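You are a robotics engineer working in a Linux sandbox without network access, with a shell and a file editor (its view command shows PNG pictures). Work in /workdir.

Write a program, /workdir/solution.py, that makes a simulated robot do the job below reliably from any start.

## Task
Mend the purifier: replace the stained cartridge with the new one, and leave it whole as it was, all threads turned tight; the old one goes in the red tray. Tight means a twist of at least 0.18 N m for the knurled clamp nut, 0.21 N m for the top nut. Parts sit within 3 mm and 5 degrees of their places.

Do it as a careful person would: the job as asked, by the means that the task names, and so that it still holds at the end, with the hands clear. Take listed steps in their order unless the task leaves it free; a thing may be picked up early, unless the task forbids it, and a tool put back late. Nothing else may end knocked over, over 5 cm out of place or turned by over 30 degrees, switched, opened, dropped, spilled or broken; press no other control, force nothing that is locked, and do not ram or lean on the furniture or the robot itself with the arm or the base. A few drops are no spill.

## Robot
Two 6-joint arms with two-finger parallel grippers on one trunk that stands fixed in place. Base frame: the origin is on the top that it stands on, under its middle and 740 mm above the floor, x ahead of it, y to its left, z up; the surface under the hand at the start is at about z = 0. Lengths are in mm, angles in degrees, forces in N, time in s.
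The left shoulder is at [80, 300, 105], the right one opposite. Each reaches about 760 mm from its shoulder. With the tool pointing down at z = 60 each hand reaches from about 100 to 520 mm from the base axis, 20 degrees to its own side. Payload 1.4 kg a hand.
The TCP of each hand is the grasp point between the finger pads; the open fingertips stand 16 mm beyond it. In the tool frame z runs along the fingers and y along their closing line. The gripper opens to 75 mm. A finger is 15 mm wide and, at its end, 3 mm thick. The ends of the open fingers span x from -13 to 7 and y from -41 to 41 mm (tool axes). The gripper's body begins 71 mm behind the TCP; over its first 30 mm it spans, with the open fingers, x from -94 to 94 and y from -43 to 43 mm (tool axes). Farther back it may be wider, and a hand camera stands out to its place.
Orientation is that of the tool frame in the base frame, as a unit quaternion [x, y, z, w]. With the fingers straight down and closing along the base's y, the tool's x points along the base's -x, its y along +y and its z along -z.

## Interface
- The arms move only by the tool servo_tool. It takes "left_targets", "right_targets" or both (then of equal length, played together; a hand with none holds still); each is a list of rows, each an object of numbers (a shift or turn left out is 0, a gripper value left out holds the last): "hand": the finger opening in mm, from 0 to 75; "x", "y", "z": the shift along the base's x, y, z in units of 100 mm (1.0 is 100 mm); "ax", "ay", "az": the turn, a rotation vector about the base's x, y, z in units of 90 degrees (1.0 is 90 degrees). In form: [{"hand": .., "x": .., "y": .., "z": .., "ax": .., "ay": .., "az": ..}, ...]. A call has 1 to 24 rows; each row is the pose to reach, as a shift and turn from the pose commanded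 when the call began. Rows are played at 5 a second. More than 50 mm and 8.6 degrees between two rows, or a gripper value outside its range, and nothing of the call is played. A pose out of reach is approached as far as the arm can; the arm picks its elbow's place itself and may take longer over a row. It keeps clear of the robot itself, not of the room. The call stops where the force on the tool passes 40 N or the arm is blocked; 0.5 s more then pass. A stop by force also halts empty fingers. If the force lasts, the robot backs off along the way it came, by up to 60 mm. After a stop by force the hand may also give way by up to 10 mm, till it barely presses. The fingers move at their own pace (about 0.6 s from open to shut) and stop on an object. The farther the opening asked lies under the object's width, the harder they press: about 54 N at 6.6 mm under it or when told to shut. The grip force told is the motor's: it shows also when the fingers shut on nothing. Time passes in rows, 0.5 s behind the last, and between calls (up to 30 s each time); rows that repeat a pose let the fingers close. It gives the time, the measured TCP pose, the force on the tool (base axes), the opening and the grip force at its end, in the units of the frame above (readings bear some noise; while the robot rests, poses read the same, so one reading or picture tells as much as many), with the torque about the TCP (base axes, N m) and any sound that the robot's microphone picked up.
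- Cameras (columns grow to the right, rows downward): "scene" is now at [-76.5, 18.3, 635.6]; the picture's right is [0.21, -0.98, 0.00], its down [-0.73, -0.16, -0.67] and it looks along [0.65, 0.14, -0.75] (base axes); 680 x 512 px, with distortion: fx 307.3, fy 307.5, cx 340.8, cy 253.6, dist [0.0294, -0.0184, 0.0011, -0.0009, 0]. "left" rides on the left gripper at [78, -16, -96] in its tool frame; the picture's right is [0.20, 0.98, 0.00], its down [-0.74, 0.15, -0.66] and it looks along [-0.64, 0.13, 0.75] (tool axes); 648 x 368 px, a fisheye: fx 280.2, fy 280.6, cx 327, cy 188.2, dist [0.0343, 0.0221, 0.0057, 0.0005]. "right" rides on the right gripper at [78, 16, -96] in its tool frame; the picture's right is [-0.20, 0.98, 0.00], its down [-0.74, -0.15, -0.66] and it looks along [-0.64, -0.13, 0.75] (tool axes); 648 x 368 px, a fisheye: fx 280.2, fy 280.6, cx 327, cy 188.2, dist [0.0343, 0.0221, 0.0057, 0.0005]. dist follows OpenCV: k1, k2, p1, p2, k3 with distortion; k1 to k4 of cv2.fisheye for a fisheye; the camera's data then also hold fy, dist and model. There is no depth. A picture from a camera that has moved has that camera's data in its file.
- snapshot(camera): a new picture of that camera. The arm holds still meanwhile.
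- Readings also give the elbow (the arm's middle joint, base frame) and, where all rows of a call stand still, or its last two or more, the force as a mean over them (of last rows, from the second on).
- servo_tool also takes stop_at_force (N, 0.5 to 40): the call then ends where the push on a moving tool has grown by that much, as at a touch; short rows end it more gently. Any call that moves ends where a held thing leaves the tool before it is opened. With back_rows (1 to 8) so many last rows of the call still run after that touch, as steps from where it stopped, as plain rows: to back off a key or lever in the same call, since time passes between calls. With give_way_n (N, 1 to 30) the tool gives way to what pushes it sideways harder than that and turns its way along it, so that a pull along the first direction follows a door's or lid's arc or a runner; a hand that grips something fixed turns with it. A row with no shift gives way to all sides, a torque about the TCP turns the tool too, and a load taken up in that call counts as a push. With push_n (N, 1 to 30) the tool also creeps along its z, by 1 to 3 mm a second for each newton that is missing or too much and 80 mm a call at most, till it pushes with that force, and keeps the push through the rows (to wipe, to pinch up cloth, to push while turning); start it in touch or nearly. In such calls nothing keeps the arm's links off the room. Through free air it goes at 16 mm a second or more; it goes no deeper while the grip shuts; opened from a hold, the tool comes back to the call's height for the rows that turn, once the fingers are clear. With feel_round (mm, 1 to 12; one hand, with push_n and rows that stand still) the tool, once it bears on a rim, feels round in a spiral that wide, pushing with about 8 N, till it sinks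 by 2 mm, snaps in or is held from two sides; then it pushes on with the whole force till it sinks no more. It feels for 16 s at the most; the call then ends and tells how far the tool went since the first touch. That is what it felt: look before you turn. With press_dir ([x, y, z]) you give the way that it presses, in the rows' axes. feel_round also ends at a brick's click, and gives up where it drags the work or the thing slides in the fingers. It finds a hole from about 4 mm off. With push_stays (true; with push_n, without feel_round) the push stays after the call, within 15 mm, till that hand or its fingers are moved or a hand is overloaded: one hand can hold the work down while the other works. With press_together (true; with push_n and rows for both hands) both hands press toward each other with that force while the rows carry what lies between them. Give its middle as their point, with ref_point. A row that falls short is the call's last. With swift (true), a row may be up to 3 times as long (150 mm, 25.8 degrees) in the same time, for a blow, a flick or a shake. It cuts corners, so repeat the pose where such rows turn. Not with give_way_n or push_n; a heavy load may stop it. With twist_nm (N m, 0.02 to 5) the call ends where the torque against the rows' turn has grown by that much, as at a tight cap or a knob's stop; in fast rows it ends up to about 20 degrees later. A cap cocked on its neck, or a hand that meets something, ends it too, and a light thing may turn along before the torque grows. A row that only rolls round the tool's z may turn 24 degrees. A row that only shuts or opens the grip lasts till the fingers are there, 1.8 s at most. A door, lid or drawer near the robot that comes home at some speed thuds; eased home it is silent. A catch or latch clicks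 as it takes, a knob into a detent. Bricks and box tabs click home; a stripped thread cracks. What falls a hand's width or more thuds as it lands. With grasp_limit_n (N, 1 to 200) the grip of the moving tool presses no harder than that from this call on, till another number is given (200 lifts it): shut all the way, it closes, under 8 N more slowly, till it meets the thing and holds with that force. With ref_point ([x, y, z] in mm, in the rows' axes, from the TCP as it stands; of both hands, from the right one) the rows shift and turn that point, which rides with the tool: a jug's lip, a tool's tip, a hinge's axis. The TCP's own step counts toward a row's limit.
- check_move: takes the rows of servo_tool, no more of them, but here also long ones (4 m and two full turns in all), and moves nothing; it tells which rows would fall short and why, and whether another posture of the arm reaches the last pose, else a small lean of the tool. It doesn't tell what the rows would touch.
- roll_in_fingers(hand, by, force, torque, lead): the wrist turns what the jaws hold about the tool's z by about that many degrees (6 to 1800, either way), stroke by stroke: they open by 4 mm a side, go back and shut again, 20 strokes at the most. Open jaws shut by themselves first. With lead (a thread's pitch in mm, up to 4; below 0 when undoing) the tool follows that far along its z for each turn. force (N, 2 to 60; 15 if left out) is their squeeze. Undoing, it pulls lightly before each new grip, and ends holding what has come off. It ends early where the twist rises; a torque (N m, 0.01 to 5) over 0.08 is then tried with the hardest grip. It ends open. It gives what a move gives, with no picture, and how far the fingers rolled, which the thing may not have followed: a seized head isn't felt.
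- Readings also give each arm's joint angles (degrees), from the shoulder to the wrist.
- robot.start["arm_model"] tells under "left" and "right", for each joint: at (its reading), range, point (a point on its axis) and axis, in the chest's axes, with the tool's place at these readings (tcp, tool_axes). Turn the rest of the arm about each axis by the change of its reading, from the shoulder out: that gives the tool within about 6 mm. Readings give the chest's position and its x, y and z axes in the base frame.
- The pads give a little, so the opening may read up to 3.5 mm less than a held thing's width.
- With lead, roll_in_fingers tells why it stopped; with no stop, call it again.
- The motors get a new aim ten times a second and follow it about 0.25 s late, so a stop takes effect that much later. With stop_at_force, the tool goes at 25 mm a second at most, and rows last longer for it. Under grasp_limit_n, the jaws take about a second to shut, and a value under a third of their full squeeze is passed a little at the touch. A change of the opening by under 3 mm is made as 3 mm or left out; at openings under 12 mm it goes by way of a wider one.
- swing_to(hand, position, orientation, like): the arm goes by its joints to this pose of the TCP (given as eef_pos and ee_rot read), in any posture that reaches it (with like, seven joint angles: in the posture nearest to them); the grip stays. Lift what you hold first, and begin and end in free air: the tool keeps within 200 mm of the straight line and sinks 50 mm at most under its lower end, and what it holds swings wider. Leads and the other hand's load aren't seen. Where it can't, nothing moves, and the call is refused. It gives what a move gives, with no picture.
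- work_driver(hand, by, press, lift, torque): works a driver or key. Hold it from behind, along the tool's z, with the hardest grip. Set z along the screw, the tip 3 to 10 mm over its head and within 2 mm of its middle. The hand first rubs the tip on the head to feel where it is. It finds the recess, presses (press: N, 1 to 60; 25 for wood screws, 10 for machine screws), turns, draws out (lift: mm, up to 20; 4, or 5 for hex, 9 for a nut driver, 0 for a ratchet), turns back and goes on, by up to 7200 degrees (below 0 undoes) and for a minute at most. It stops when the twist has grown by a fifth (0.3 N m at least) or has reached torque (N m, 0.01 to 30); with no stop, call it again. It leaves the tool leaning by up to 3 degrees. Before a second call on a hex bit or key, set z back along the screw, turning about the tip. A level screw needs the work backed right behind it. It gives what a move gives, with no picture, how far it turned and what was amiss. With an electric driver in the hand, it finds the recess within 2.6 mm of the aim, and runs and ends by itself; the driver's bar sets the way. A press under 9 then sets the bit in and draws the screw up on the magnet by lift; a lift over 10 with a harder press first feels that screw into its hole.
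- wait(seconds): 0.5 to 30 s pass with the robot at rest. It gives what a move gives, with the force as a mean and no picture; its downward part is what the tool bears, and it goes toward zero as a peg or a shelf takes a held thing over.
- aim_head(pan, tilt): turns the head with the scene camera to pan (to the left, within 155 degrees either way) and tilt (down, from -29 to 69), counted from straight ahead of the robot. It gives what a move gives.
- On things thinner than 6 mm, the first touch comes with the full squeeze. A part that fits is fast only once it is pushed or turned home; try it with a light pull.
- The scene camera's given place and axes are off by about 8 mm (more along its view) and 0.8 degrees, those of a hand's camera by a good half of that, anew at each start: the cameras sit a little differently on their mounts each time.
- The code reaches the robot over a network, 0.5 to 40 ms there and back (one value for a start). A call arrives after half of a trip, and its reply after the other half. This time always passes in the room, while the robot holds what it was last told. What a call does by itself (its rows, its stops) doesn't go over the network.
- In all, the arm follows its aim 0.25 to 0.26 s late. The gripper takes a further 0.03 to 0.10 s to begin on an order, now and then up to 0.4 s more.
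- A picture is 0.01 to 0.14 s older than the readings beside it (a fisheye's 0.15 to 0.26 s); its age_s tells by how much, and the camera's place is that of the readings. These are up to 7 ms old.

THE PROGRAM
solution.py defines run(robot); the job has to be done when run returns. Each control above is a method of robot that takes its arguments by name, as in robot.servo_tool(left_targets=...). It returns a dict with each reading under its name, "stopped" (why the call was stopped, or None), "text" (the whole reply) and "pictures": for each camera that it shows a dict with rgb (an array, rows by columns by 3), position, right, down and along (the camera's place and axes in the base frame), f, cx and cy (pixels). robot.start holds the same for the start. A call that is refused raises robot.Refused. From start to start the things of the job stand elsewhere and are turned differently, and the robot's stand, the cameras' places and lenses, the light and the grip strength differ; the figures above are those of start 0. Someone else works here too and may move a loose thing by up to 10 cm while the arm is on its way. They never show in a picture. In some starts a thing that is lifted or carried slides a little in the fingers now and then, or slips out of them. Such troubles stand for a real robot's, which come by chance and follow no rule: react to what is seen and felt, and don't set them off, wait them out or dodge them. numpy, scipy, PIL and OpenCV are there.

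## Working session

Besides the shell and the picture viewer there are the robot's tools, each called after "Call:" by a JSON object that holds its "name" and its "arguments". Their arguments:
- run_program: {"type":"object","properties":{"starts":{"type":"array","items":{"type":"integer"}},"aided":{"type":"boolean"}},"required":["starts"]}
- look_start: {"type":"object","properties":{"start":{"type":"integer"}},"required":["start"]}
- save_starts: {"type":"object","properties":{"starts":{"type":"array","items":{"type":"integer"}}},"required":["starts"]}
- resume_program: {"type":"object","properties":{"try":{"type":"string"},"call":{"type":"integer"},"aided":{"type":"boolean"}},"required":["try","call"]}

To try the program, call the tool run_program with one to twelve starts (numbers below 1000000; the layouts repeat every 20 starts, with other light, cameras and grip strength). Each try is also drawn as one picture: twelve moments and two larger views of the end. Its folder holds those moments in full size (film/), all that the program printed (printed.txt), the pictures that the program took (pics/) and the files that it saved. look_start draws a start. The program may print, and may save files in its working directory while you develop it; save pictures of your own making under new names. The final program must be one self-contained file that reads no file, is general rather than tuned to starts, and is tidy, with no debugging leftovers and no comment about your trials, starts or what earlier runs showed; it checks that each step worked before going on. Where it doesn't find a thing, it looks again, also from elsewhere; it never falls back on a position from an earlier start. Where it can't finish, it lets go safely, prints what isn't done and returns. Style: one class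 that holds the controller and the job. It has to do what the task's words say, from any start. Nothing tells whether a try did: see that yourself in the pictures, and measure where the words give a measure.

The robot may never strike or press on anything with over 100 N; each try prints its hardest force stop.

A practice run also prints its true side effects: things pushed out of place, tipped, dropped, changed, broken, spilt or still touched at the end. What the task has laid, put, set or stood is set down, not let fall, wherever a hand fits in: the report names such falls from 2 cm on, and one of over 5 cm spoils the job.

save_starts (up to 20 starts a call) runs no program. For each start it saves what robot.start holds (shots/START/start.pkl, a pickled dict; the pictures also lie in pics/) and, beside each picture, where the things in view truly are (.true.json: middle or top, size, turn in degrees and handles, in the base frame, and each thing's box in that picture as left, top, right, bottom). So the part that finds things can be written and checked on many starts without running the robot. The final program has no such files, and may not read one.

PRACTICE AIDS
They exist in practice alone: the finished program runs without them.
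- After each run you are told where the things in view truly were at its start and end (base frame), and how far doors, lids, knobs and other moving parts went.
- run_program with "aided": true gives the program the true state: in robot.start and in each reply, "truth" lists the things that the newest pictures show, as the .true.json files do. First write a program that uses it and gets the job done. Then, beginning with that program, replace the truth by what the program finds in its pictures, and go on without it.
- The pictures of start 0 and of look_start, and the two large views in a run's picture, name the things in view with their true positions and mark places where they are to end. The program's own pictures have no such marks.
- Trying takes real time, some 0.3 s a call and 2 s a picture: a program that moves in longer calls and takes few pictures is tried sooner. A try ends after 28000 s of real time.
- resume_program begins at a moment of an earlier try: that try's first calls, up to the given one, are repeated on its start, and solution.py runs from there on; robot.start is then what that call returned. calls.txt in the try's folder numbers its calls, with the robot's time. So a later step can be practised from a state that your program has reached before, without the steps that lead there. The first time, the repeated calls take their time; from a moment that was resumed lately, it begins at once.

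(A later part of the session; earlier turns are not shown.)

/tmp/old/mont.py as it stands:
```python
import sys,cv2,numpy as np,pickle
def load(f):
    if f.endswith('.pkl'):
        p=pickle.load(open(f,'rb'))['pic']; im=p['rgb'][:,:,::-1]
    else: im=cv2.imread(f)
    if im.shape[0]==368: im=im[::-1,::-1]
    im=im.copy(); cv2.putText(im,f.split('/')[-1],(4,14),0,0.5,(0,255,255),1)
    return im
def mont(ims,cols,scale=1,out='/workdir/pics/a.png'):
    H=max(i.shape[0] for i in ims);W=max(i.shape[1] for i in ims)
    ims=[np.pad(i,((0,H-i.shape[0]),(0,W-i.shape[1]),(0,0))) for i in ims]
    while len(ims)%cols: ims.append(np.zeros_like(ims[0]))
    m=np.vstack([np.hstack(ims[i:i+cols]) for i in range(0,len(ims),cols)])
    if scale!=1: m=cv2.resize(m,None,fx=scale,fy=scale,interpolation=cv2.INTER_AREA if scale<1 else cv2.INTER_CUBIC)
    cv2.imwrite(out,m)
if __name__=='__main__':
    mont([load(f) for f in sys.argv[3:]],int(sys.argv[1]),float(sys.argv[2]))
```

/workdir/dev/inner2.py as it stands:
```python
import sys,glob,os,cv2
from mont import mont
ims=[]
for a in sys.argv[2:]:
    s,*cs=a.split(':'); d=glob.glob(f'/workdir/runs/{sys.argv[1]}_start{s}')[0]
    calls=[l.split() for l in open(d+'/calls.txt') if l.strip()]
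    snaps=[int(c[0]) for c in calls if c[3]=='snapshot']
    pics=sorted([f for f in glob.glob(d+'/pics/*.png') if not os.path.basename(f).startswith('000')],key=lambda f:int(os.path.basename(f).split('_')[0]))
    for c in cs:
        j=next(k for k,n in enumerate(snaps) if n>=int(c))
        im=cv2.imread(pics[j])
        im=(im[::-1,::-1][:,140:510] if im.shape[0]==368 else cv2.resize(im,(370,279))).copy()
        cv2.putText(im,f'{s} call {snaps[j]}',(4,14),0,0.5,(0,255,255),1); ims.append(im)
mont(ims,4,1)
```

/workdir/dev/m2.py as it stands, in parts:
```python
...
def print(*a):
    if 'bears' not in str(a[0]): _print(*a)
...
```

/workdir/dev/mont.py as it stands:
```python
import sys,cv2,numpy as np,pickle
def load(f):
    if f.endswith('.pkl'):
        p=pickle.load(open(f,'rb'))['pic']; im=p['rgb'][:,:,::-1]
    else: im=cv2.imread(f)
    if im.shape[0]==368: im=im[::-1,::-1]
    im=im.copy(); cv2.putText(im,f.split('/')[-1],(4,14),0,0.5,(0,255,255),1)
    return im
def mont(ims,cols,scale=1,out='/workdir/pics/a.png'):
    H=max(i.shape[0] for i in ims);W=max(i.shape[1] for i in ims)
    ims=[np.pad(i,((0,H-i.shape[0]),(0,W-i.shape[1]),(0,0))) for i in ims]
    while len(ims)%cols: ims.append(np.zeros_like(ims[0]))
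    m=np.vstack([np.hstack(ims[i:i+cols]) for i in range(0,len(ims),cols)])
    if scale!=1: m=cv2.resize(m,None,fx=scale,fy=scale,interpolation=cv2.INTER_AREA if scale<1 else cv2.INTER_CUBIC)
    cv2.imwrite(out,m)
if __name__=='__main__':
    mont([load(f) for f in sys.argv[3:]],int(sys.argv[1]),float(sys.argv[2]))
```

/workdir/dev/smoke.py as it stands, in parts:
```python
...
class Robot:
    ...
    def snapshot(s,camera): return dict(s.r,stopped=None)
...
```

View /workdir/pics/a.png

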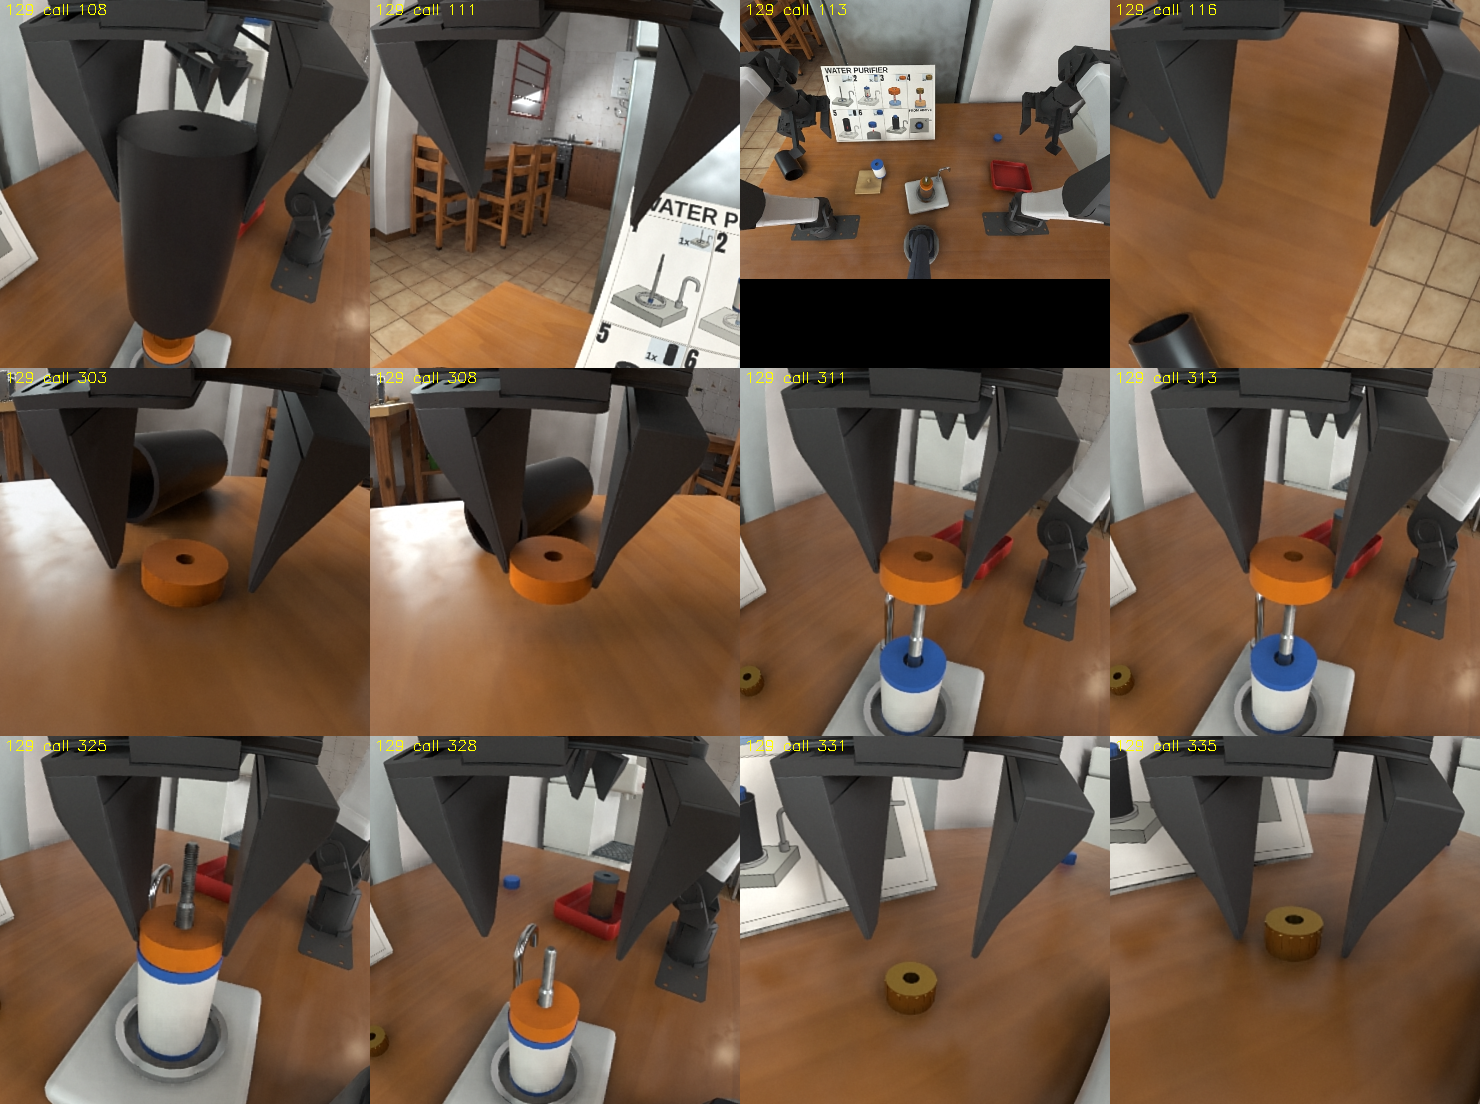

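```bash
cd /workdir/dev; python inner2.py 035 129:119:122:125:221:223:231:246:252:255:260:266:268; awk '$1>=109 && $1<=132 || $1>=210 && $1<=270 {printf "%s %s %s; ",$1,$2,substr($4,1,4)}' ../runs/035_start129/calls.txt; cp ../pics/a.png ../pics/b.png; python inner2.py 035 129:406:408:409:411:414:419:422:430
```

```text
109 190.9 serv; 110 192.1 serv; 111 192.1 snap; 112 194.2 serv; 113 194.2 snap; 114 206.9 serv; 115 208.2 serv; 116 208.3 snap; 117 215.5 serv; 118 216.9 serv; 119 216.9 snap; 120 228.8 serv; 121 230.2 serv; 122 230.2 snap; 123 232.9 serv; 124 234.3 serv; 125 234.3 snap; 126 238.0 serv; 127 243.9 serv; 128 247.7 serv; 129 247.7 snap; 130 249.4 serv; 131 250.6 serv; 132 250.6 snap; 210 394.2 snap; 211 400.1 serv; 212 403.3 serv; 213 404.4 serv; 214 405.4 serv; 215 406.6 serv; 216 407.8 serv; 217 408.7 serv; 218 412.3 serv; 219 413.3 serv; 220 414.3 aim_; 221 414.3 snap; 222 422.1 serv; 223 422.1 snap; 224 423.7 serv; 225 425.1 serv; 226 426.2 serv; 227 427.1 serv; 228 428.5 serv; 229 432.9 serv; 230 437.1 serv; 231 437.1 snap; 232 438.7 serv; 233 440.2 serv; 234 441.2 serv; 235 442.1 serv; 236 442.1 snap; 237 443.7 serv; 238 444.6 serv; 239 445.6 serv; 240 447.0 serv; 241 450.2 serv; 242 450.2 snap; 243 458.6 serv; 244 461.0 serv; 245 461.9 serv; 246 461.9 snap; 247 466.5 serv; 248 467.9 serv; 249 469.0 serv; 250 469.9 serv; 251 471.7 serv; 252 471.7 snap; 253 476.8 serv; 254 478.8 serv; 255 478.8 snap; 256 480.4 serv; 257 481.3 serv; 258 482.5 serv; 259 483.4 serv; 260 483.4 snap; 261 485.0 serv; 262 485.9 serv; 263 486.9 serv; 264 488.3 serv; 265 490.1 serv; 266 490.1 snap; 267 494.3 serv; 268 494.3 snap; 269 495.0 snap; 270 496.9 serv; 
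```

View /workdir/pics/b.png

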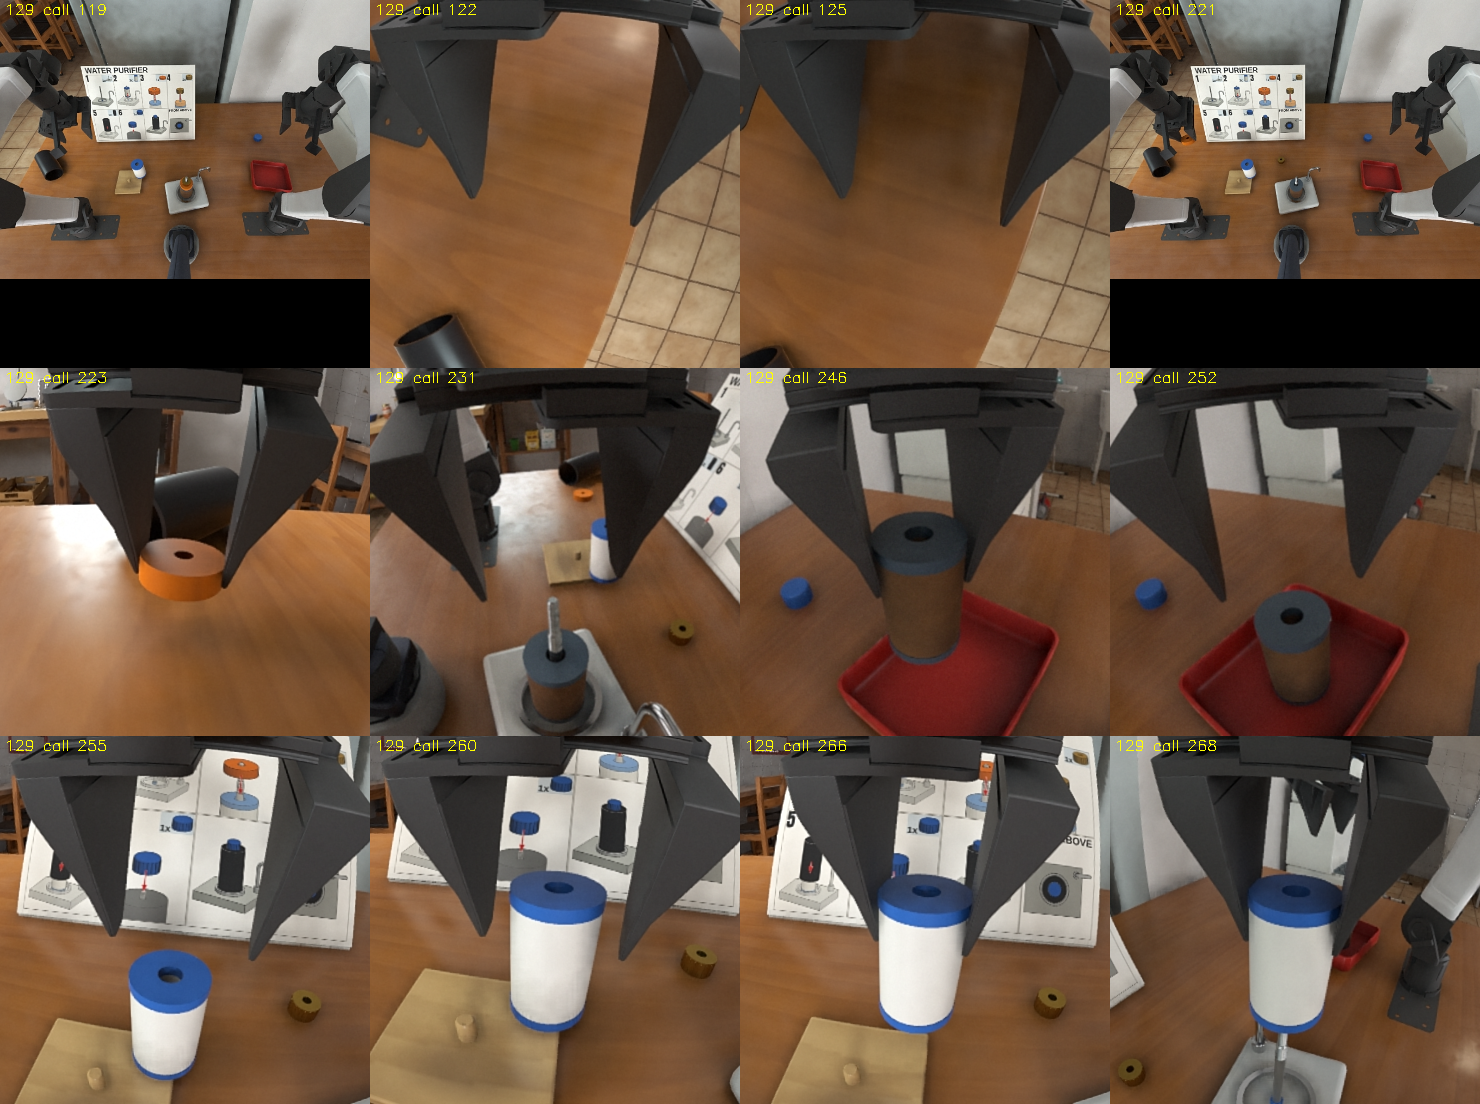

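View /workdir/pics/a.png

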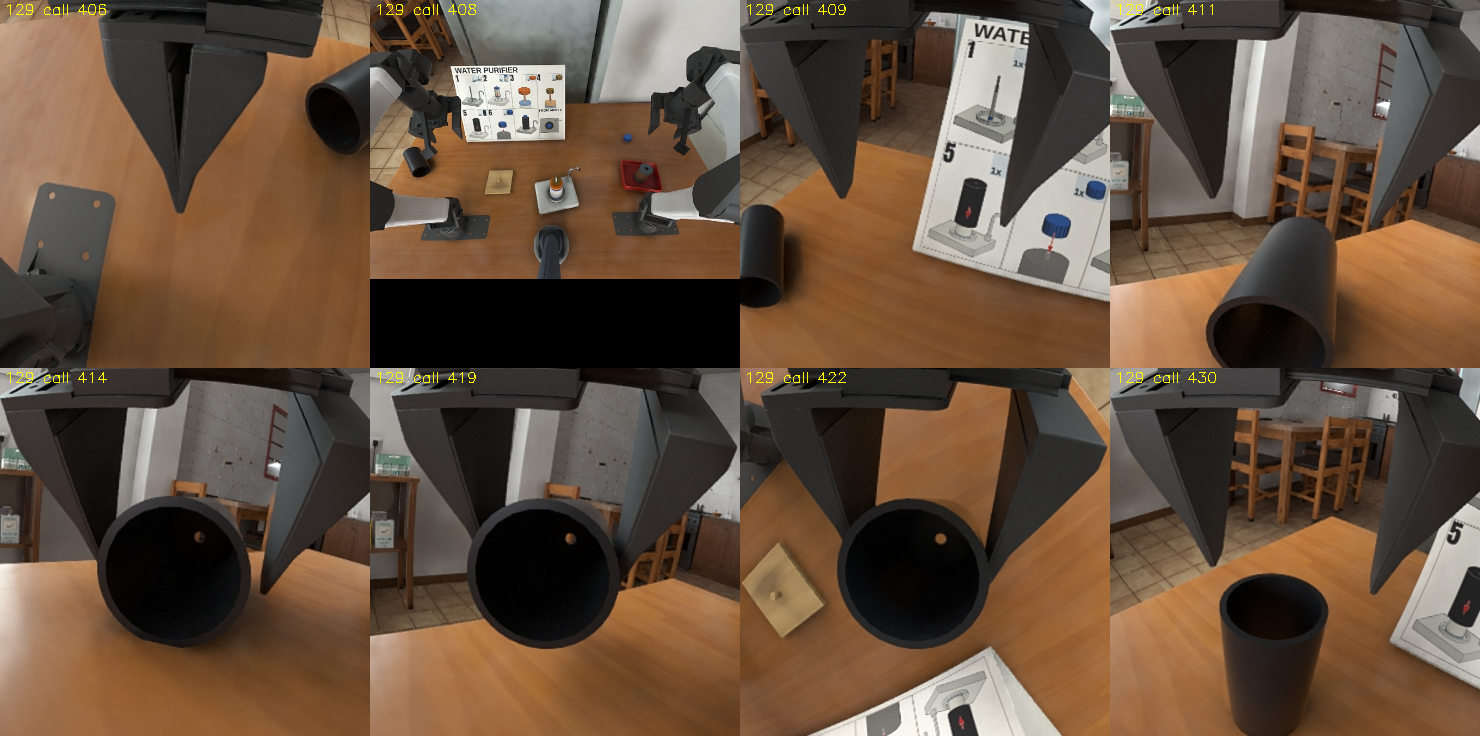

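```bash
cd /workdir; cat > solution.py <<'E'
def run(robot):
    print(robot.start["text"][:1500])
    for camera in ("scene", "left"):
        robot.snapshot(camera=camera)
E
```

```text
(no output)
```

Call:
{"name": "resume_program", "arguments": {"try": "035_start129", "call": 213}}

```text
start 129: the program ran to its end; ended at 405 s after 2 calls; force stops 0; side effects: wf disc is still touched; wf housing is still touched; picture: runs/036_start129/film.png
truly, at the start (base frame, mm): purifier foot middle [156.0, -28.0, 72.0], turned -80.0 degrees; new cartridge middle [240.0, 153.0, 43.0], turned -125.0 degrees; purifier housing middle [154.0, -16.0, 79.0], turned -80.0 degrees; top nut middle [154.0, -16.0, 143.0], turned -80.0 degrees; scrap top [217.0, -327.0, 4.0], turned -99.0 degrees; purifier leaflet middle [494.0, 151.0, 133.0], turned -89.0 degrees; red tray middle [217.0, -327.0, 15.0], turned -99.0 degrees; spare board middle [210.0, 190.0, 10.0], turned -90.0 degrees
truly, at the end (base frame, mm): purifier foot middle [157.0, -29.0, 72.0], turned -79.0 degrees; new cartridge middle [240.0, 153.0, 43.0], turned -125.0 degrees; pressure disc middle [272.0, 471.0, 62.0], turned 30.0 degrees; purifier housing middle [276.0, 498.0, 28.0], turned -48.0 degrees; knurled clamp nut middle [296.0, 40.0, 7.0], turned 39.0 degrees; top nut middle [403.0, -334.0, 9.0], turned 165.0 degrees; stained cartridge middle [155.0, -17.0, 59.0], turned -79.0 degrees; scrap top [217.0, -327.0, 4.0], turned -99.0 degrees; red tray middle [217.0, -327.0, 15.0], turned -99.0 degrees; spare board middle [210.0, 190.0, 10.0], turned -90.0 degrees; purifier leaflet middle [495.0, 151.0, 133.0], turned -89.0 degrees
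clock: 404.4
left_eef_pos: [269.1, 464.0, 67.4]
left_ee_rot: [-0.314, 0.927, 0.074, 0.194]
left_ft_force: [-5.2, -4.5, 27.1]
left_ft_torque: [0.34, 0.27, 0.17]
left_gripper_width: 38.1
left_grip_force: 54.5
left_joint angles: [-37.5, -12.4, 0.0, 129.5, 39.1, 90.9, -0.3]
left_elbow: [31.0, 278.1, 363.1]
right_eef_pos: [266.9, -355.6, 202.7]
right_ee_rot: [0.05, 0.987, -0.033, 0.149]
right_ft_force: [-0.1, 1.1, 0.2]
right_ft_torque: [0.02, 0.06, 0.01]
right_gripper_width: 74.6
right_grip_force: 0.0
right_joint angles: [-13.0, -16.3, 0.0, 100.0, 78.7, 90.7, -7.3]
right_elbow: [7.1, -288.2, 357.9]
left joints allow a turn about the tool's z of: [120.0, -120.0]
chest position: [-0.2, -0.1, 104.9]
chest axes: [[1.0, 0.0, 0.0002], [0.0, 1.0, 0.0004], [-0.0002, -0.0004, 1.0]]
head pan, tilt: [0.0, 52.0]
```

```bash
cd /workdir; cp dev/final_11.py solution.py; ls runs | tail -3
```

```text
035_start130
035_start131
036_start129
```

```bash
cd /workdir; cat src/c_vision.py src/d_find.py; cat dev/q7.py | head -40
```

```text
# ---------------------------------------------------------------- cameras and colours

TABLE_RGB = np.array([125.0, 82.0, 50.0])
# How things look once a picture is balanced to give the table the colour above.
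SHADES = {
    "table": [(125, 82, 50), (70, 45, 27), (160, 115, 85), (140, 85, 40)],
    "wood": [(170, 135, 85), (110, 88, 55)],
    "white": [(200, 200, 195), (135, 135, 130), (150, 132, 115)],
    "black": [(30, 30, 30), (62, 62, 62), (58, 48, 44)],
    "blue": [(45, 95, 190), (22, 42, 90), (75, 115, 180), (75, 90, 108), (48, 58, 72)],
    "orange": [(225, 122, 28), (195, 108, 42), (135, 70, 22), (208, 120, 66)],
    "brass": [(150, 114, 50), (110, 82, 32), (76, 57, 26), (232, 198, 112), (105, 68, 20), (88, 48, 10), (72, 34, 4)],
    "red": [(160, 42, 38), (90, 20, 18), (190, 80, 72)],
}


def colour_features(rgb):
    red, green, blue = np.moveaxis(np.log(np.asarray(rgb, np.float32) + 6), -1, 0)
    return np.stack([(red - green) / 0.06, (blue - green) / 0.09, (red + green + blue) / 0.75], -1)


def colour_maps(image):
    """For each colour, how likely each pixel is to show it."""
    features = colour_features(np.maximum(cv2.GaussianBlur(image, (0, 0), 0.8), 0))
    maps = {name: sum((1 + np.sum((features - shade) ** 2, -1) / 8) ** -5 for shade in colour_features(shades))
            for name, shades in SHADES.items()}
    total = sum(maps.values())
    return {name: weight / total for name, weight in maps.items()}


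def lens_of(picture):
    return Record(focal=np.array([picture["f"], picture["fy"]]), centre=np.array([picture["cx"], picture["cy"]]),
                  dist=np.array(picture["dist"], float), fisheye=picture["model"] == "fisheye")


def given_pose(picture):
    result = pose(picture["position"])
    result[:3, :3] = Rotation.from_matrix(np.array([picture[k] for k in ("right", "down", "along")]).T).as_matrix()
    return result


def pixels(view, points):
    """Where points of the base frame show in the view."""
    local, k = (points - view.pose[:3, 3]) @ view.pose[:3, :3], view.lens.dist
    if view.lens.fisheye:
        across = np.hypot(local[..., 0], local[..., 1]) + 1e-9
        angle = np.arctan2(across, local[..., 2])
        flat = local[..., :2] * (angle * np.polyval([*k[::-1], 1], angle ** 2) / across)[..., None]
    else:
        x, y = np.clip(np.moveaxis(local[..., :2] / np.maximum(local[..., 2:], 1), -1, 0), -1.6, 1.6)
        square = x * x + y * y
        gain = np.polyval([k[4], k[1], k[0], 1], square)
        flat = np.stack([x * gain + 2 * k[2] * x * y + k[3] * (square + 2 * x * x),
                         y * gain + 2 * k[3] * x * y + k[2] * (square + 2 * y * y)], -1)
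    return flat * view.lens.focal + view.lens.centre


def rays(view, spots):
    """The directions in the base frame that these pixels look along."""
    flat = (np.asarray(spots, float) - view.lens.centre) / view.lens.focal
    if view.lens.fisheye:
        angles = np.linspace(0, 1.6, 400)
        angle = np.interp(norm(flat, axis=1), angles * np.polyval([*view.lens.dist[::-1], 1], angles ** 2), angles)
        local = np.c_[unit(flat) * np.sin(angle)[:, None], np.cos(angle)]
    else:
        local = np.c_[cv2.undistortPoints(flat[:, None], np.eye(3), view.lens.dist)[:, 0], np.ones(len(flat))]
    return unit(local) @ view.pose[:3, :3].T


def sampled(image, spots):
    spots = np.asarray(spots, np.float32)
    grid = spots if spots.ndim == 3 else spots[None]
    values = cv2.remap(image, grid[..., 0], grid[..., 1], cv2.INTER_LINEAR, borderMode=cv2.BORDER_CONSTANT)
    return values if spots.ndim == 3 else values[0]


def in_frame(view, spots, margin=4):
    height, width = view.image.shape[:2]
    inside = np.all((spots > margin) & (spots < [width - 1 - margin, height - 1 - margin]), -1)
    return inside & (norm((spots - view.lens.centre) / view.lens.focal, axis=-1) < 1.1)


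def make_view(picture, camera_pose, tool=None, opening=0.0):
    """A picture with the pose of its camera, balanced on the colour of the table."""
    view = Record(lens=lens_of(picture), pose=camera_pose, tool=tool, opening=opening)
    image = picture["rgb"].astype(np.float32)
    spots = np.mgrid[3:image.shape[1]:6, 3:image.shape[0]:6].reshape(2, -1).T
    colours = image[spots[:, 1], spots[:, 0]] + 1
    ratios = colours[:, 1:] / colours[:, :1]
    table = np.all((ratios > [0.5, 0.25]) & (ratios < [0.76, 0.58]), 1) & (rays(view, spots)[:, 2] < -0.6)
    if table.sum() > 100:
        image *= (TABLE_RGB / np.median(colours[table], 0)).astype(np.float32)
    view.image = cv2.GaussianBlur(image, (0, 0), 0.5)
    view.colours = colour_maps(image)
    return view


# ---------------------------------------------------------------- fitting models to edges

def silhouette(solid, eye, spacing):
    """Points along the solid's outline as seen from the eye, with tangents and outward normals."""
    middle = solid.core.mean(0)
    sight, offsets = unit(middle - eye), solid.core - eye
    across = unit(np.cross(sight, [0.3, 0.5, 0.8]))
    flat = offsets @ np.c_[across, np.cross(sight, across)] / np.maximum(offsets @ sight, 1)[:, None]
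    corners = solid.core[cv2.convexHull(flat.astype(np.float32), returnPoints=False)[:, 0]]
    sides = np.roll(corners, -1, 0) - corners
    normals = unit(np.cross(corners - eye, sides))
    normals *= np.sign(np.sum(normals * (corners - middle), 1))[:, None]
    lengths = np.r_[0, np.cumsum(norm(sides, axis=1))]
    place = np.interp(np.arange(spacing / 2, lengths[-1], spacing), lengths, np.arange(len(lengths)))
    side, share = place.astype(int), place[:, None] % 1
    return corners[side] + share * sides[side] + solid.fillet * normals[side], unit(sides)[side], normals[side]


def unhidden(view, points, screens):
    """Which points are hidden neither by the fingers nor by the screens, pairs of pose and solids."""
    toward = view.pose[:3, 3] - points
    reach = norm(toward, axis=1)[:, None]
    steps = np.arange(2.5, min(reach.max(), 420), 2.5)
    path = points[:, None] + unit(toward)[:, None] * np.minimum(steps, reach)[..., None]
    clear = in_frame(view, pixels(view, points))
    for placed, solids in screens:
        local = moved(inv(placed), path)
        for solid in solids:
            clear &= solid.distance(local).min(1) > 0.2
    if view.tool is not None:
        clear &= finger_distance(moved(inv(view.tool), path), view.opening).min(1) > 1.0
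    return clear


def model_edges(view, solids, placed, screens, with_rims):
    """The edges of a body that the view should show, in the body's axes."""
    eye, edges = moved(inv(placed), view.pose[:3, 3]), []
    for solid in solids:
        lines = [(*silhouette(solid, eye, max(2.0, norm(eye) / 90)), solid.colour)]
        for rim, facing in solid.rims if with_rims else []:
            if (eye - rim[0]) @ facing > 0:
                outward = unit(rim - rim.mean(0))
                inner = (solid.distance(rim + outward) < 0.5) | (outward @ unit(eye - rim.mean(0)) > 0.2)
                lines.append((rim[inner], np.cross(UP, outward)[inner], outward[inner], None))
        others = [(placed, [other for other in solids if other is not solid]), *screens]
        for points, tangents, normals, colour in lines:
            seen = unhidden(view, moved(placed, points), others) if len(points) else []
            if np.any(seen):
                edges.append(Record(points=points[seen], tangents=tangents[seen], normals=normals[seen], colour=colour))
    return edges


def projected_edge(view, edge, placed):
    """An edge's pixels and its outward normals in the picture."""
    spots, ahead, beside = (pixels(view, moved(placed, edge.points + 0.1 * step))
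                            for step in (0, edge.tangents, edge.normals))
    across = unit(ahead - spots)[:, ::-1] * [-1, 1]
    return spots, across * np.sign(np.sum(across * (beside - spots), 1))[:, None]


def match_edge(view, edge, placed, reach):
    """Search across an edge for where it is in the picture: spots, normals and weights."""
    spots, across = projected_edge(view, edge, placed)
    along = across[:, ::-1] * [-1, 1]
    offsets = np.arange(-reach - 3, reach + 3.1, 0.5)
    line = spots[:, None] + offsets[:, None] * across[:, None]
    profile = sum(sampled(view.image, line + step * along[:, None]) for step in (-1, 0, 1)) / 3
    contrast = 10 * norm(profile[:, 8:-4] - profile[:, 4:-8], axis=2) / np.sqrt(profile[:, 6:-6].mean(2) + 40)
    score, offsets = contrast, offsets[6:-6]
    if edge.colour:
        likeness = sampled(view.colours[edge.colour], line)
        score = contrast * (0.15 + likeness[:, :-12]) * (1.2 - likeness[:, 12:])
    rows = np.arange(len(spots))
    rough = np.argmax(np.minimum(score, 30 + 0.2 * score) * np.exp(-0.5 * (offsets / reach) ** 2), 1)
    best = np.argmax(contrast * (np.abs(np.arange(len(offsets)) - rough[:, None]) <= 2), 1).clip(1, len(offsets) - 2)
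    before, peak, after = (contrast[rows, best + step] for step in (-1, 0, 1))
    shift = offsets[best] + 0.25 * np.clip((before - after) / np.minimum(before - 2 * peak + after, -1e-6), -2, 2)
    weights = np.clip((score[rows, rough] - 4) / 14, 0, 1) * (peak >= np.maximum(before, after))
    return spots + shift[:, None] * across, across, weights


def match_shift(view, edges, placed, reach):
    """Like match_edge for a body that may be far off: all its edges are slid together."""
    spots, across = map(np.concatenate, zip(*(projected_edge(view, edge, placed) for edge in edges)))
    shifts = np.mgrid[-reach:reach + 1:2, -reach:reach + 1:2].reshape(2, -1).T
    score = np.zeros(len(shifts))
    for edge in edges:
        if edge.colour not in (None, "table"):
            own, outward = projected_edge(view, edge, placed)
            inside, outside = (sampled(view.colours[edge.colour], shifts[:, None] + own + side * outward)
                               for side in (-4, 4))
            score += np.sum(inside * (1.2 - outside), 1)
    best = shifts[np.argmax((score + 1) * (1 - 0.2 * np.sum(shifts ** 2, 1) / reach ** 2))]
    return spots + best, across, np.full(len(spots), 20.0)


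def fit_edges(view, edges_at, start, prior, pivot, reaches):
    """Fit a body's pose to the picture, given the covariance of its shift and its turn about the pivot.

    support is the share of its visible edges that were found where they should be."""
    change, stiffness = np.zeros(6), inv(prior)
    result = Record(pose=start, change=change, covariance=prior, support=0.0, count=0)
    for reach in reaches:
        edges = edges_at(result.pose, reach)
        if not edges:
            return Record(pose=start, change=np.zeros(6), covariance=prior, support=0.0, count=0)
        points = np.vstack([edge.points for edge in edges])
        if reach > 12:
            spots, across, weights = match_shift(view, edges, result.pose, reach)
        else:
            matches = [match_edge(view, edge, result.pose, reach) for edge in edges]
            spots, across, weights = map(np.concatenate, zip(*matches))

        def misses(trial):
            return np.sum((pixels(view, moved(nudged(start, trial, pivot), points)) - spots) * across, 1)

        for width in (0.5, 0.3, 0.2, 0.2):
            miss = misses(change)
            slopes = np.array([misses(change + 0.01 * axis) - miss for axis in np.eye(6)]).T / 0.01
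            trust = weights / (1 + (miss / (width * reach + 0.2)) ** 2) / (0.4 * reach + 0.2) ** 2
            covariance = inv(slopes.T @ (trust[:, None] * slopes) + stiffness)
            change = change - covariance @ (slopes.T @ (trust * miss) + stiffness @ change)
        found = (weights > 0.2) & (np.abs(misses(change)) < 1.0)
        result = Record(pose=nudged(start, change, pivot), change=change, covariance=covariance,
                        support=found.mean(), count=int(found.sum()))
    return result


def fit_body(view, solids, start, prior, screens=(), pivot=None, reaches=(9, 6, 4, 3, 2, 2)):
    return fit_edges(view, lambda placed, reach: model_edges(view, solids, placed, screens, reach <= 6),
                     start, prior, start[:3, 3] if pivot is None else pivot, reaches)


def spread(shift, turn, axes=np.eye(4)):
    """The covariance of a shift and a turn with these deviations along these axes."""
    frame = np.kron(np.eye(2), axes[:3, :3])
    return frame @ np.diag(np.r_[np.broadcast_to(shift, 3), np.broadcast_to(turn, 3)] ** 2.0) @ frame.T


def finger_edges(view):
    """The outline of both fingers in tool axes."""
    eye, edges = moved(inv(view.tool), view.pose[:3, 3]), []
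    for side in (-1, 1):
        lines = [(FINGER_BACK, 1, (3, 14, 16))]
        if view.opening / 2 - side * eye[1] > 10:
            lines.append((FINGER_FRONT, -1, (4, 24)))
        for corners, outward, counts in lines:
            corners = (corners + [0, view.opening / 2, 0]) * [1, side, 1]
            for first, last, count in zip(corners, corners[1:], counts):
                share = np.linspace(0.25, 0.75, count) if count < 5 else np.linspace(0.08, 0.85, count)
                edges.append(Record(points=first + share[:, None] * (last - first), colour="black",
                                    tangents=np.tile(unit(last - first), (count, 1)),
                                    normals=np.tile([0, outward * side, 0] if count > 3 else UP, (count, 1))))
    return edges


# ---------------------------------------------------------------- finding things

def outlines(view, solids, placed):
    """The solids, the farthest first, each with its outline in the picture."""
    eye = moved(inv(placed), view.pose[:3, 3])
    ordered = sorted(solids, key=lambda solid: -norm(solid.core.mean(0) - eye))
    return [(solid, pixels(view, moved(placed, silhouette(solid, eye, 3.0)[0]))) for solid in ordered]


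def cover_map(view, screens):
    """For each pixel, the height of the tallest screen that it shows: 0 for none, 255 for the hand's fingers.

    A screen can hide only such things as reach down below its top."""
    height, width = view.image.shape[:2]
    spots = np.mgrid[0:height:4, 0:width:4][::-1].reshape(2, -1).T + 1.5
    clear = in_frame(view, spots, 0)
    if view.tool is not None:
        path = view.pose[:3, 3] + rays(view, spots)[:, None] * np.arange(50, 180, 3.0)[:, None]
        clear &= finger_distance(moved(inv(view.tool), path), view.opening).min(1) > 1.5
    cover = np.kron(~clear.reshape(-(-height // 4), -1), np.full((4, 4), 255, np.uint8))[:height, :width]
    for placed, solids in screens:
        if (placed[:3, 3] - view.pose[:3, 3]) @ view.pose[:3, 2] > 30:
            margin = min(6 * view.lens.focal[0] / norm(placed[:3, 3] - view.pose[:3, 3]), 8)
            for solid, outline in outlines(view, solids, placed):
                patch, corners = np.zeros((height, width), np.uint8), [np.int32(np.round(outline))]
                top = np.clip(moved(placed, solid.core)[:, 2].max() + solid.fillet, 10, 255)
                cv2.fillPoly(patch, corners, top)
                cv2.polylines(patch, corners, True, top, int(2 * margin) + 1)
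                cover = np.maximum(cover, patch)
    return cover


def resemblance(view, solids, placed, cover):
    """From 0 to 1, how well the colours in and round the body's outline agree with it."""
    drawn = outlines(view, solids, placed)
    corners = np.vstack([outline for _, outline in drawn])
    rim = int(np.clip(0.12 * np.ptp(corners, axis=0).min(), 2, 12))
    left, top = np.maximum(np.floor(corners.min(0)).astype(int) - rim - 1, 0)
    right, bottom = np.maximum(np.ceil(corners.max(0)).astype(int) + rim + 2, 0)
    window = np.s_[top:bottom, left:right]
    usable = cover[window] < max(0, min(moved(placed, solid.core)[:, 2].min() for solid in solids)) + 5
    labels = np.zeros(usable.shape, np.uint8)
    if not labels.size:
        return 0.0
    for label, (_, outline) in enumerate(drawn, 1):
        cv2.fillPoly(labels, [np.int32((outline - [left, top]) * 16)], label, shift=4)
    scores, areas = [], []
    for label, (solid, _) in enumerate(drawn, 1):
        inside = (labels == label) & usable
        if solid.colour and inside.sum() > 5:
            around = cv2.dilate(inside.astype(np.uint8), np.ones((2 * rim + 1,) * 2)) > 0
            around &= (labels == 0) & usable
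            likeness = view.colours[solid.colour][window]
            spill = likeness[around].mean() if around.any() and solid.colour != "table" else 0.0
            scores.append(likeness[inside].mean() * (1 - 0.8 * spill))
            areas.append(inside.sum())
    whole = cv2.contourArea(cv2.convexHull(corners.astype(np.float32)))
    return np.average(scores, weights=np.sqrt(areas)) * min(1.0, 1.8 * sum(areas) / whole) if scores else 0.0


FLAT_STANCES = [pose(turn=[0, 0, yaw]) for yaw in range(0, 180, 15)]


def stances_of(name):
    """The poses that a part can rest in on a level top."""
    size = PARTS[name]
    lying = [pose(size.radius * UP, [0, 0, yaw]) @ pose(turn=[0, 90, 0]) for yaw in range(0, 360, 15)]
    return [pose(size.height / 2 * UP), *lying]


def at_rest(placed, may_lean=False):
    """The upright or lying pose of a part that is nearest to this one."""
    tilt = tilt_of(placed)
    if abs(tilt - 90) > 45:
        return pose(placed[:3, 3])
    return pose(placed[:3, 3], [0, 0, bearing(placed[:3, 2])]) @ pose(turn=[0, tilt if may_lean else 90, 0])


def refine_body(view, solids, placed, screens, cover, reaches, leaning=False):
    """Fit a resting body from a guess of its pose, and score the fit from 0 to 1."""
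    size = np.ptp(np.vstack([solid.core for solid in solids]), axis=0).max()
    scale = size * view.lens.focal[0] / norm(placed[:3, 3] - view.pose[:3, 3])
    prior = spread([15, 15, 8], 12) if leaning else spread([15, 15, 0.5 if view.tool is None else 4], [0.7, 0.7, 12])
    fit = fit_body(view, solids, placed, prior, screens, reaches=[*(r for r in reaches if r < scale / 4), 4, 3, 2, 2])
    fit.score = resemblance(view, solids, fit.pose, cover) * min(1.0, 0.4 + fit.support)
    return fit


def guess_poses(view, solids, stances, floor, cover):
    """Poses on a floor that put the body's first solid at a patch of its colour, each with its resemblance."""
    eye, key, guesses = view.pose[:3, 3], solids[0], []
    mask = ((view.colours[key.colour] > 0.45) & (cover < floor.height + 5)).astype(np.uint8)
    _, _, sizes, middles = cv2.connectedComponentsWithStats(cv2.morphologyEx(mask, cv2.MORPH_OPEN, np.ones((2, 2))))
    for area, ray in zip(sizes[1:, cv2.CC_STAT_AREA], rays(view, middles)[1:]):
        trials = []
        for stance in stances if ray[2] < -0.2 else []:
            middle = moved(stance, key.core.mean(0))
            distance = (middle[2] + floor.height - eye[2]) / ray[2]
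            filled = area / (np.ptp(key.core, axis=0).max() * view.lens.focal[0] / distance) ** 2
            if distance > 0 and 0.06 < filled < 3 and floor.bears(eye + ray * distance):
                placed = pose(eye + ray * distance - middle) @ stance
                trials.append((resemblance(view, solids, placed, cover), placed))
        trials.sort(key=lambda trial: -trial[0])
        guesses += trials[:2] + [trial for trial in trials[2:] if trial[1][2, 2] > 0.9][:1]
    return guesses


def find_body(view, solids, stances, floors, screens=(), last=None, may_lean=False):
    """Fit the body at its last place, or else wherever it may rest on one of the floors; the fits, best first."""
    cover = cover_map(view, screens)
    for reaches in ((12, 9, 6), (24, 12, 9, 6)) if last is not None else ():
        fit = refine_body(view, solids, last, screens, cover, reaches)
        if fit.support > 0.75 and fit.count > 25 and fit.score > 0.1:
            fit.score = 1.0
            return [fit]
    guesses = [] if last is None else [(resemblance(view, solids, last, cover), last)]
    guesses += [guess for floor in floors for guess in guess_poses(view, solids, stances, floor, cover)]
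    guesses.sort(key=lambda guess: -guess[0])
    fits = [refine_body(view, solids, placed, screens, cover, (16, 12, 9, 6)) for score, placed in guesses[:5]
            if score > 0.15]
    fits.sort(key=lambda fit: -fit.score)
    for level in [fit for fit in fits[:3] if may_lean and fit.support < 0.7]:
        fit = refine_body(view, solids, level.pose, screens, cover, (12, 12, 9, 9, 6, 6), leaning=True)
        fits += [fit] if fit.support > max(0.63, level.support + 0.12) else []
    return sorted(fits, key=lambda fit: -fit.score)


def find_leaflet(view):
    """The pose of the leaning leaflet, from the nearest long line between table and white, or None."""
    along = np.arange(-205, 206, 10.0)
    fronts, middles = np.mgrid[330:580:5, -400:451:25].reshape(2, -1)
    found = []
    for yaw in range(-24, 25, 2):
        def shown(colour, back, height):
            line = moved(pose(turn=[0, 0, yaw]), np.c_[np.full_like(along, back), along, np.full_like(along, height)])
            return sampled(view.colours[colour], pixels(view, np.c_[fronts, middles, 0 * fronts][:, None] + line))

        scores = np.mean(shown("table", -9, 0) * shown("white", 5, 7) * (0.5 + 0.5 * shown("white", 110, 150)), 1)
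        found += [(score, front, middle, yaw) for score, front, middle in zip(scores, fronts, middles) if score > 0.35]
    if not found:
        return None
    _, front, middle, yaw = max(found, key=lambda line: line[0] - line[1] / 600)
    return pose([front, middle, 0], [0, 0, yaw]) @ pose(turn=[0, LEAFLET_LEAN, 0])


def bare_table(view, points, screens=()):
    """Which points of the table the view shows as bare, and which it shows at all."""
    spots = pixels(view, points)
    seen = sampled(np.float32(cover_map(view, screens) == 0), spots) > 0.9
    return seen & (sampled(view.colours["table"], spots) > 0.4), seen

from t8 import *
ims=[]
for n in (717,720,735,802):
    m,v=restore(pickle.load(open(f'/workdir/runs/030_start94/v{n}.pkl','rb'))); name='top nut'; size=PARTS[name]
    m.sight_purifier('left' if pickle.load(open(f'/workdir/runs/030_start94/v{n}.pkl','rb'))['camera']=='left' else 'right',v)
    seat=m.purifier@pose((size.seat+size.height/2)*UP); cover=cover_map(v,m.screens(v,['stack',name]))
    f=fit_body(v,size.solids,seat,spread([1,1,3],1),[(m.purifier,FRAME)])
    print(n,round(f.support,2),f.count,resemblance(v,size.solids,f.pose,cover),m.stack,m.loose.keys(),m.above_seat)
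    u=np.int32(pixels(v,seat[None,:3,3])[0]); sl=np.s_[max(u[1]-60,0):u[1]+60,u[0]-80:u[0]+80]
    ims+= [np.clip(v.image[sl][::-1,::-1,::-1],0,255).astype('uint8'), classes(v)[::-1,::-1][sl][::-1,::-1]]
mont(ims,8,1.2)
```

```bash
cd /workdir/dev; cat t8.py; cat r2.py; cat build.py; cat dbg.py | head -90; cat ed.py
```

```text
from T import *
import re,copy
def restore(d):
    m=Mender.__new__(Mender); m.__dict__.update(copy.deepcopy(d['state'])); m.reading=d['reading']; [m.__dict__.setdefault(k,x) for k,x in dict(spout_ends=[1,-1],board=None,missed=[],repeats=0,tumbled=[],upside_down=None,mapped=True,failed=[],confirmed=False).items()]; return m,make_view(d['pic'],d['pose'].copy(),None if d['tool'] is None else d['tool'].copy(),d['opening'])
if __name__=='__main__':
  res={}
  for s in (0,1,4,6,9,11,13,16):
    L=open(f'/workdir/runs/016_start{s}/log.txt').read().splitlines(); seen=set()
    for i,l in enumerate(L):
        g=re.match(r'\[(\d+) t\d+\]\s+before shut ([a-z ]+) \[\s*(\S+)\s+(\S+)',l)
        if g and abs(float(g[3]))<5 and abs(float(g[4]))<5 and g[2] not in seen:
            name=g[2]; seen.add(name); n=int(g[1])
            while not os.path.exists(f'/workdir/runs/016_start{s}/v{n}.pkl'): n-=1
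            d=pickle.load(open(f'/workdir/runs/016_start{s}/v{n}.pkl','rb')); m,v=restore(d); hand=d['camera']
            st=m.stack; m.stack=st[:-1] if name not in('housing',) else st
            ok=m.sight_purifier(hand,v); size=PARTS[name]
            seat=m.purifier@pose((size.seat+size.height/2)*UP)
            f=fit_body(v,size.solids,seat,spread([4,4,4],1),[(m.purifier,FRAME)],reaches=(9,6,4,3,2,2))
            R=pose(turn=[0,0,heading_of(v.tool)])[:3,:3]; e=(f.pose[:3,3]-seat[:3,3])@R
            res.setdefault(name,[]).append(e); print(s,n,name,hand,ok,e,turn_of(f.pose@inv(seat))@R,round(f.support,2),f.count)
  for k,e in res.items(): print(k,np.median(e,0),np.std(e,0))
def run(robot):
    m=make(robot)
    try: m.mend()
    except Exception: m.say(traceback.format_exc()[-700:],show=True)
    m.say('END fitted',len(m.fitted),f'wall {time.time()-T0:.0f}',show=True)
"build.py [experiment.py [state.pkl]] -> solution.py"
import sys,glob,base64,pickle
src=''.join(open(f).read() for f in sorted(glob.glob('/workdir/src/[a-z]_*.py')))
if len(sys.argv)>1:
    st=''
    if len(sys.argv)>2:
        d=pickle.load(open(sys.argv[2],'rb')); d=d.get('state',d); st=base64.b64encode(pickle.dumps(d)).decode()
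    src+=open('/workdir/dev/dbg.py').read()+f'\nSTATE={st!r}\n'+open(sys.argv[1]).read()
compile(src,'solution.py','exec'); open('/workdir/solution.py','w').write(src); print(len(src.splitlines()),'lines')


# ---------------- development harness
import pickle, time, base64, sys, traceback
T0=time.time()
np.set_printoptions(precision=1, suppress=True, linewidth=190)
MOST_SETBACKS=4
class Dev(Mender):
    n=0; watch=(); shots=0; log=None; tag=''
    def say(self,*a,show=False):
        if self.log is None: self.log=open('log.txt','w')
        line=f"[{self.n} t{self.reading['clock']:.0f}] "+' '.join(str(np.round(x,2)) if isinstance(x,(float,np.floating)) else str(x) for x in a)
        self.log.write(line+'\n'); self.log.flush()
        if show: print(line)
    def call(self,control,**k):
        r=Mender.call(self,control,**k); self.n+=1
        extra={a:b for a,b in r.items() if not a.startswith(('stops so far','left_','right_','chest','head','text','clock','stopped','truth','pictures','taken','left joints','right joints'))}
        if r.get('stopped') or extra: self.say('  !',control,r.get('stopped'),extra)
        return r
    def state(self): return {k:v for k,v in self.__dict__.items() if k not in('robot','log','reading','rng','setbacks')}
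    def checkpoint(self,tag):
        pickle.dump(self.state(),open(f'state{self.n}.pkl','wb')); self.say('checkpoint',tag)
    def look(self,camera):
        v=Mender.look(self,camera); p=self.reading['pictures'][camera]
        pickle.dump(dict(pic=dict(p,rgb=cv2.imencode('.png',p['rgb'])[1]),camera=camera,pose=v.pose,tool=v.tool,opening=v.opening,state=self.state(),reading={a:b for a,b in self.reading.items() if a!='pictures'}),open(f'v{self.n}.pkl','wb'))
        for t in self.reading.get('truth') or []:
            if any(w in t['name'] for w in self.watch): self.say('     TRUTH',t['name'],t.get('centre'),'tilt',t.get('tilt'),'yaw',t.get('yaw'))
        return v
    def sight_purifier(self,hand,view):
        a=view.tool.copy(); p=self.purifier; ok=Mender.sight_purifier(self,hand,view); self.say('  sight',hand,ok,view.tool[:3,3]-a[:3,3],turn_of(view.tool@inv(a)),LAST[0],'drift',(self.purifier-p)[:2,3],round(turn_of(self.purifier@inv(p))[2],1)); return ok
    def measure_grip(self,view):
        a=view.tool@self.held.grip; ok=Mender.measure_grip(self,view); b=view.tool@self.held.grip
        self.say('  grip',self.held.name,f'S{ok:.2f}',(b[:3,3]-a[:3,3])@pose(turn=[0,0,heading_of(view.tool)])[:3,:3],turn_of(b@inv(a))@view.tool[:3,:3],LAST[0],'w',view.opening); return ok
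    def part_fits(self,name,view):
        f=Mender.part_fits(self,name,view); b=max(f,key=lambda x:x.score) if f else None; self.say('  spot',name,bool(f),b.pose[:3,3] if f else '',b.pose[:3,2] if f else '',LAST[1][:3]); return f
    def spot_tray(self,view):
        ok=Mender.spot_tray(self,view); self.say('  spot tray',ok,self.tray[:3,3] if ok else '',LAST[1]); return ok
    def brief(self,tag,hand,show=False):
        l=self.reading; T=self.tool(hand); o=self.purifier[:3,3]
        at=(T@self.held.grip)[:3,3]-o-UP*PARTS[self.held.name].height/2 if self.held else moved(T,GRIP_POINT)-o
        self.say(tag,at,'hd',round(heading_of(T),1),'F',l[hand+'_ft_force'],'T',l[hand+'_ft_torque'],'w',l[hand+'_gripper_width'],show=show)
    def turn(self,nut,heading,*a,**k):
        r=Mender.turn(self,nut,heading,*a,**k); self.brief(f'  turn {nut.turned:.0f} h{nut.height:.1f} {a} {r}',self.held.hand); return r
    def regrip(self,nut,heading):
        Mender.regrip(self,nut,heading); self.brief('  regrip',self.held.hand)
    def bottom(self):
        T=self.tool(self.held.hand); return (moved(T@self.held.grip,[0,0,-PARTS[self.held.name].height/2])-self.purifier[:3,3])@pose(turn=[0,0,heading_of(T)])[:3,:3]
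    def play(self,hand,targets,*a,**k):
        r=Mender.play(self,hand,targets,*a,**k); who=sys._getframe(1).f_code.co_name; who=sys._getframe(2).f_code.co_name if who=='play' else who
        if who in('lower_on_rod','bring_over_rod','rub') and self.held:
            F=np.array(self.reading[hand+'_ft_force'])@pose(turn=[0,0,heading_of(self.tool(hand))])[:3,:3]
            self.say('    '+('hover' if who[0]=='b' else 'RUB' if who=='rub' else 'down'),self.held.name,self.bottom(),'F',F)
        return r
    def lower_on_rod(self,heading,rest):
        n=self.n; Mender.lower_on_rod(self,heading,rest); self.say('  GATE',self.held.name,rest,'calls',self.n-n,self.bottom())
    def spot_on_rod(self,name,view):
        ok=Mender.spot_on_rod(self,name,view); self.say('  on rod',name,ok,self.above_seat,LAST[0]); return ok
    def step(self):
        self.checkpoint(f'stack {self.stack[-1:]} held {self.held and self.held.name} fitted {len(self.fitted)} wall {time.time()-T0:.0f}')
        try: return Mender.step(self)
        except Exception as e:
            self.say('SETBACK',repr(e),[f'{f.name}:{f.lineno}' for f in traceback.extract_tb(e.__traceback__)][1:],show=not isinstance(e,RuntimeError)); raise
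    def press_down(self,hand,*a):
        r=Mender.press_down(self,hand,*a); self.brief(f'  press {r:.1f}',hand); return r
    def shut(self,hand,name,grip,*a):
        self.brief('  before shut '+name,hand); r=Mender.shut(self,hand,name,grip,*a); self.brief(f'  shut {r}',hand); return r
    def travel(self,hand,goal,opening=None):
        Mender.travel(self,hand,goal,opening); T=self.tool(hand); self.say('  travel',hand,goal[:3,3],'hd',round(heading_of(T)),'pitch',round(np.degrees(np.arcsin(-T[2,0]))),'miss',T[:3,3]-goal[:3,3],'w',self.opening(hand))
LAST=['','']
_fit_edges,_find_body=fit_edges,find_body
def fit_edges(*a,**k):
    f=_fit_edges(*a,**k); LAST[0]=f's{f.support:.2f} n{f.count}'; return f
def find_body(*a,**k):
    f=_find_body(*a,**k); LAST[1]=[f'{x.score:.2f}/{x.support:.2f}' for x in f]; return f
def make(robot):
    m=Dev(robot)
    if STATE:
        s=pickle.loads(base64.b64decode(STATE)); m.__dict__.update(s)
    return m
def sub(f,a,b,count=1):
    s=open(f).read(); assert s.count(a)>=1,(f,a); open(f,'w').write(s.replace(a,b,count))
def between(f,a,b,new):
    s=open(f).read(); i=s.index(a); j=s.index(b,i) if b else len(s); open(f,'w').write(s[:i]+new+s[j:])
A,B,C,D,E,F,G,H,I=['/workdir/src/'+n+'.py' for n in 'a_head b_things c_vision d_find e_arm f_class g_handle h_rod i_job'.split()]
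X='/workdir/dev/dbg.py'
```

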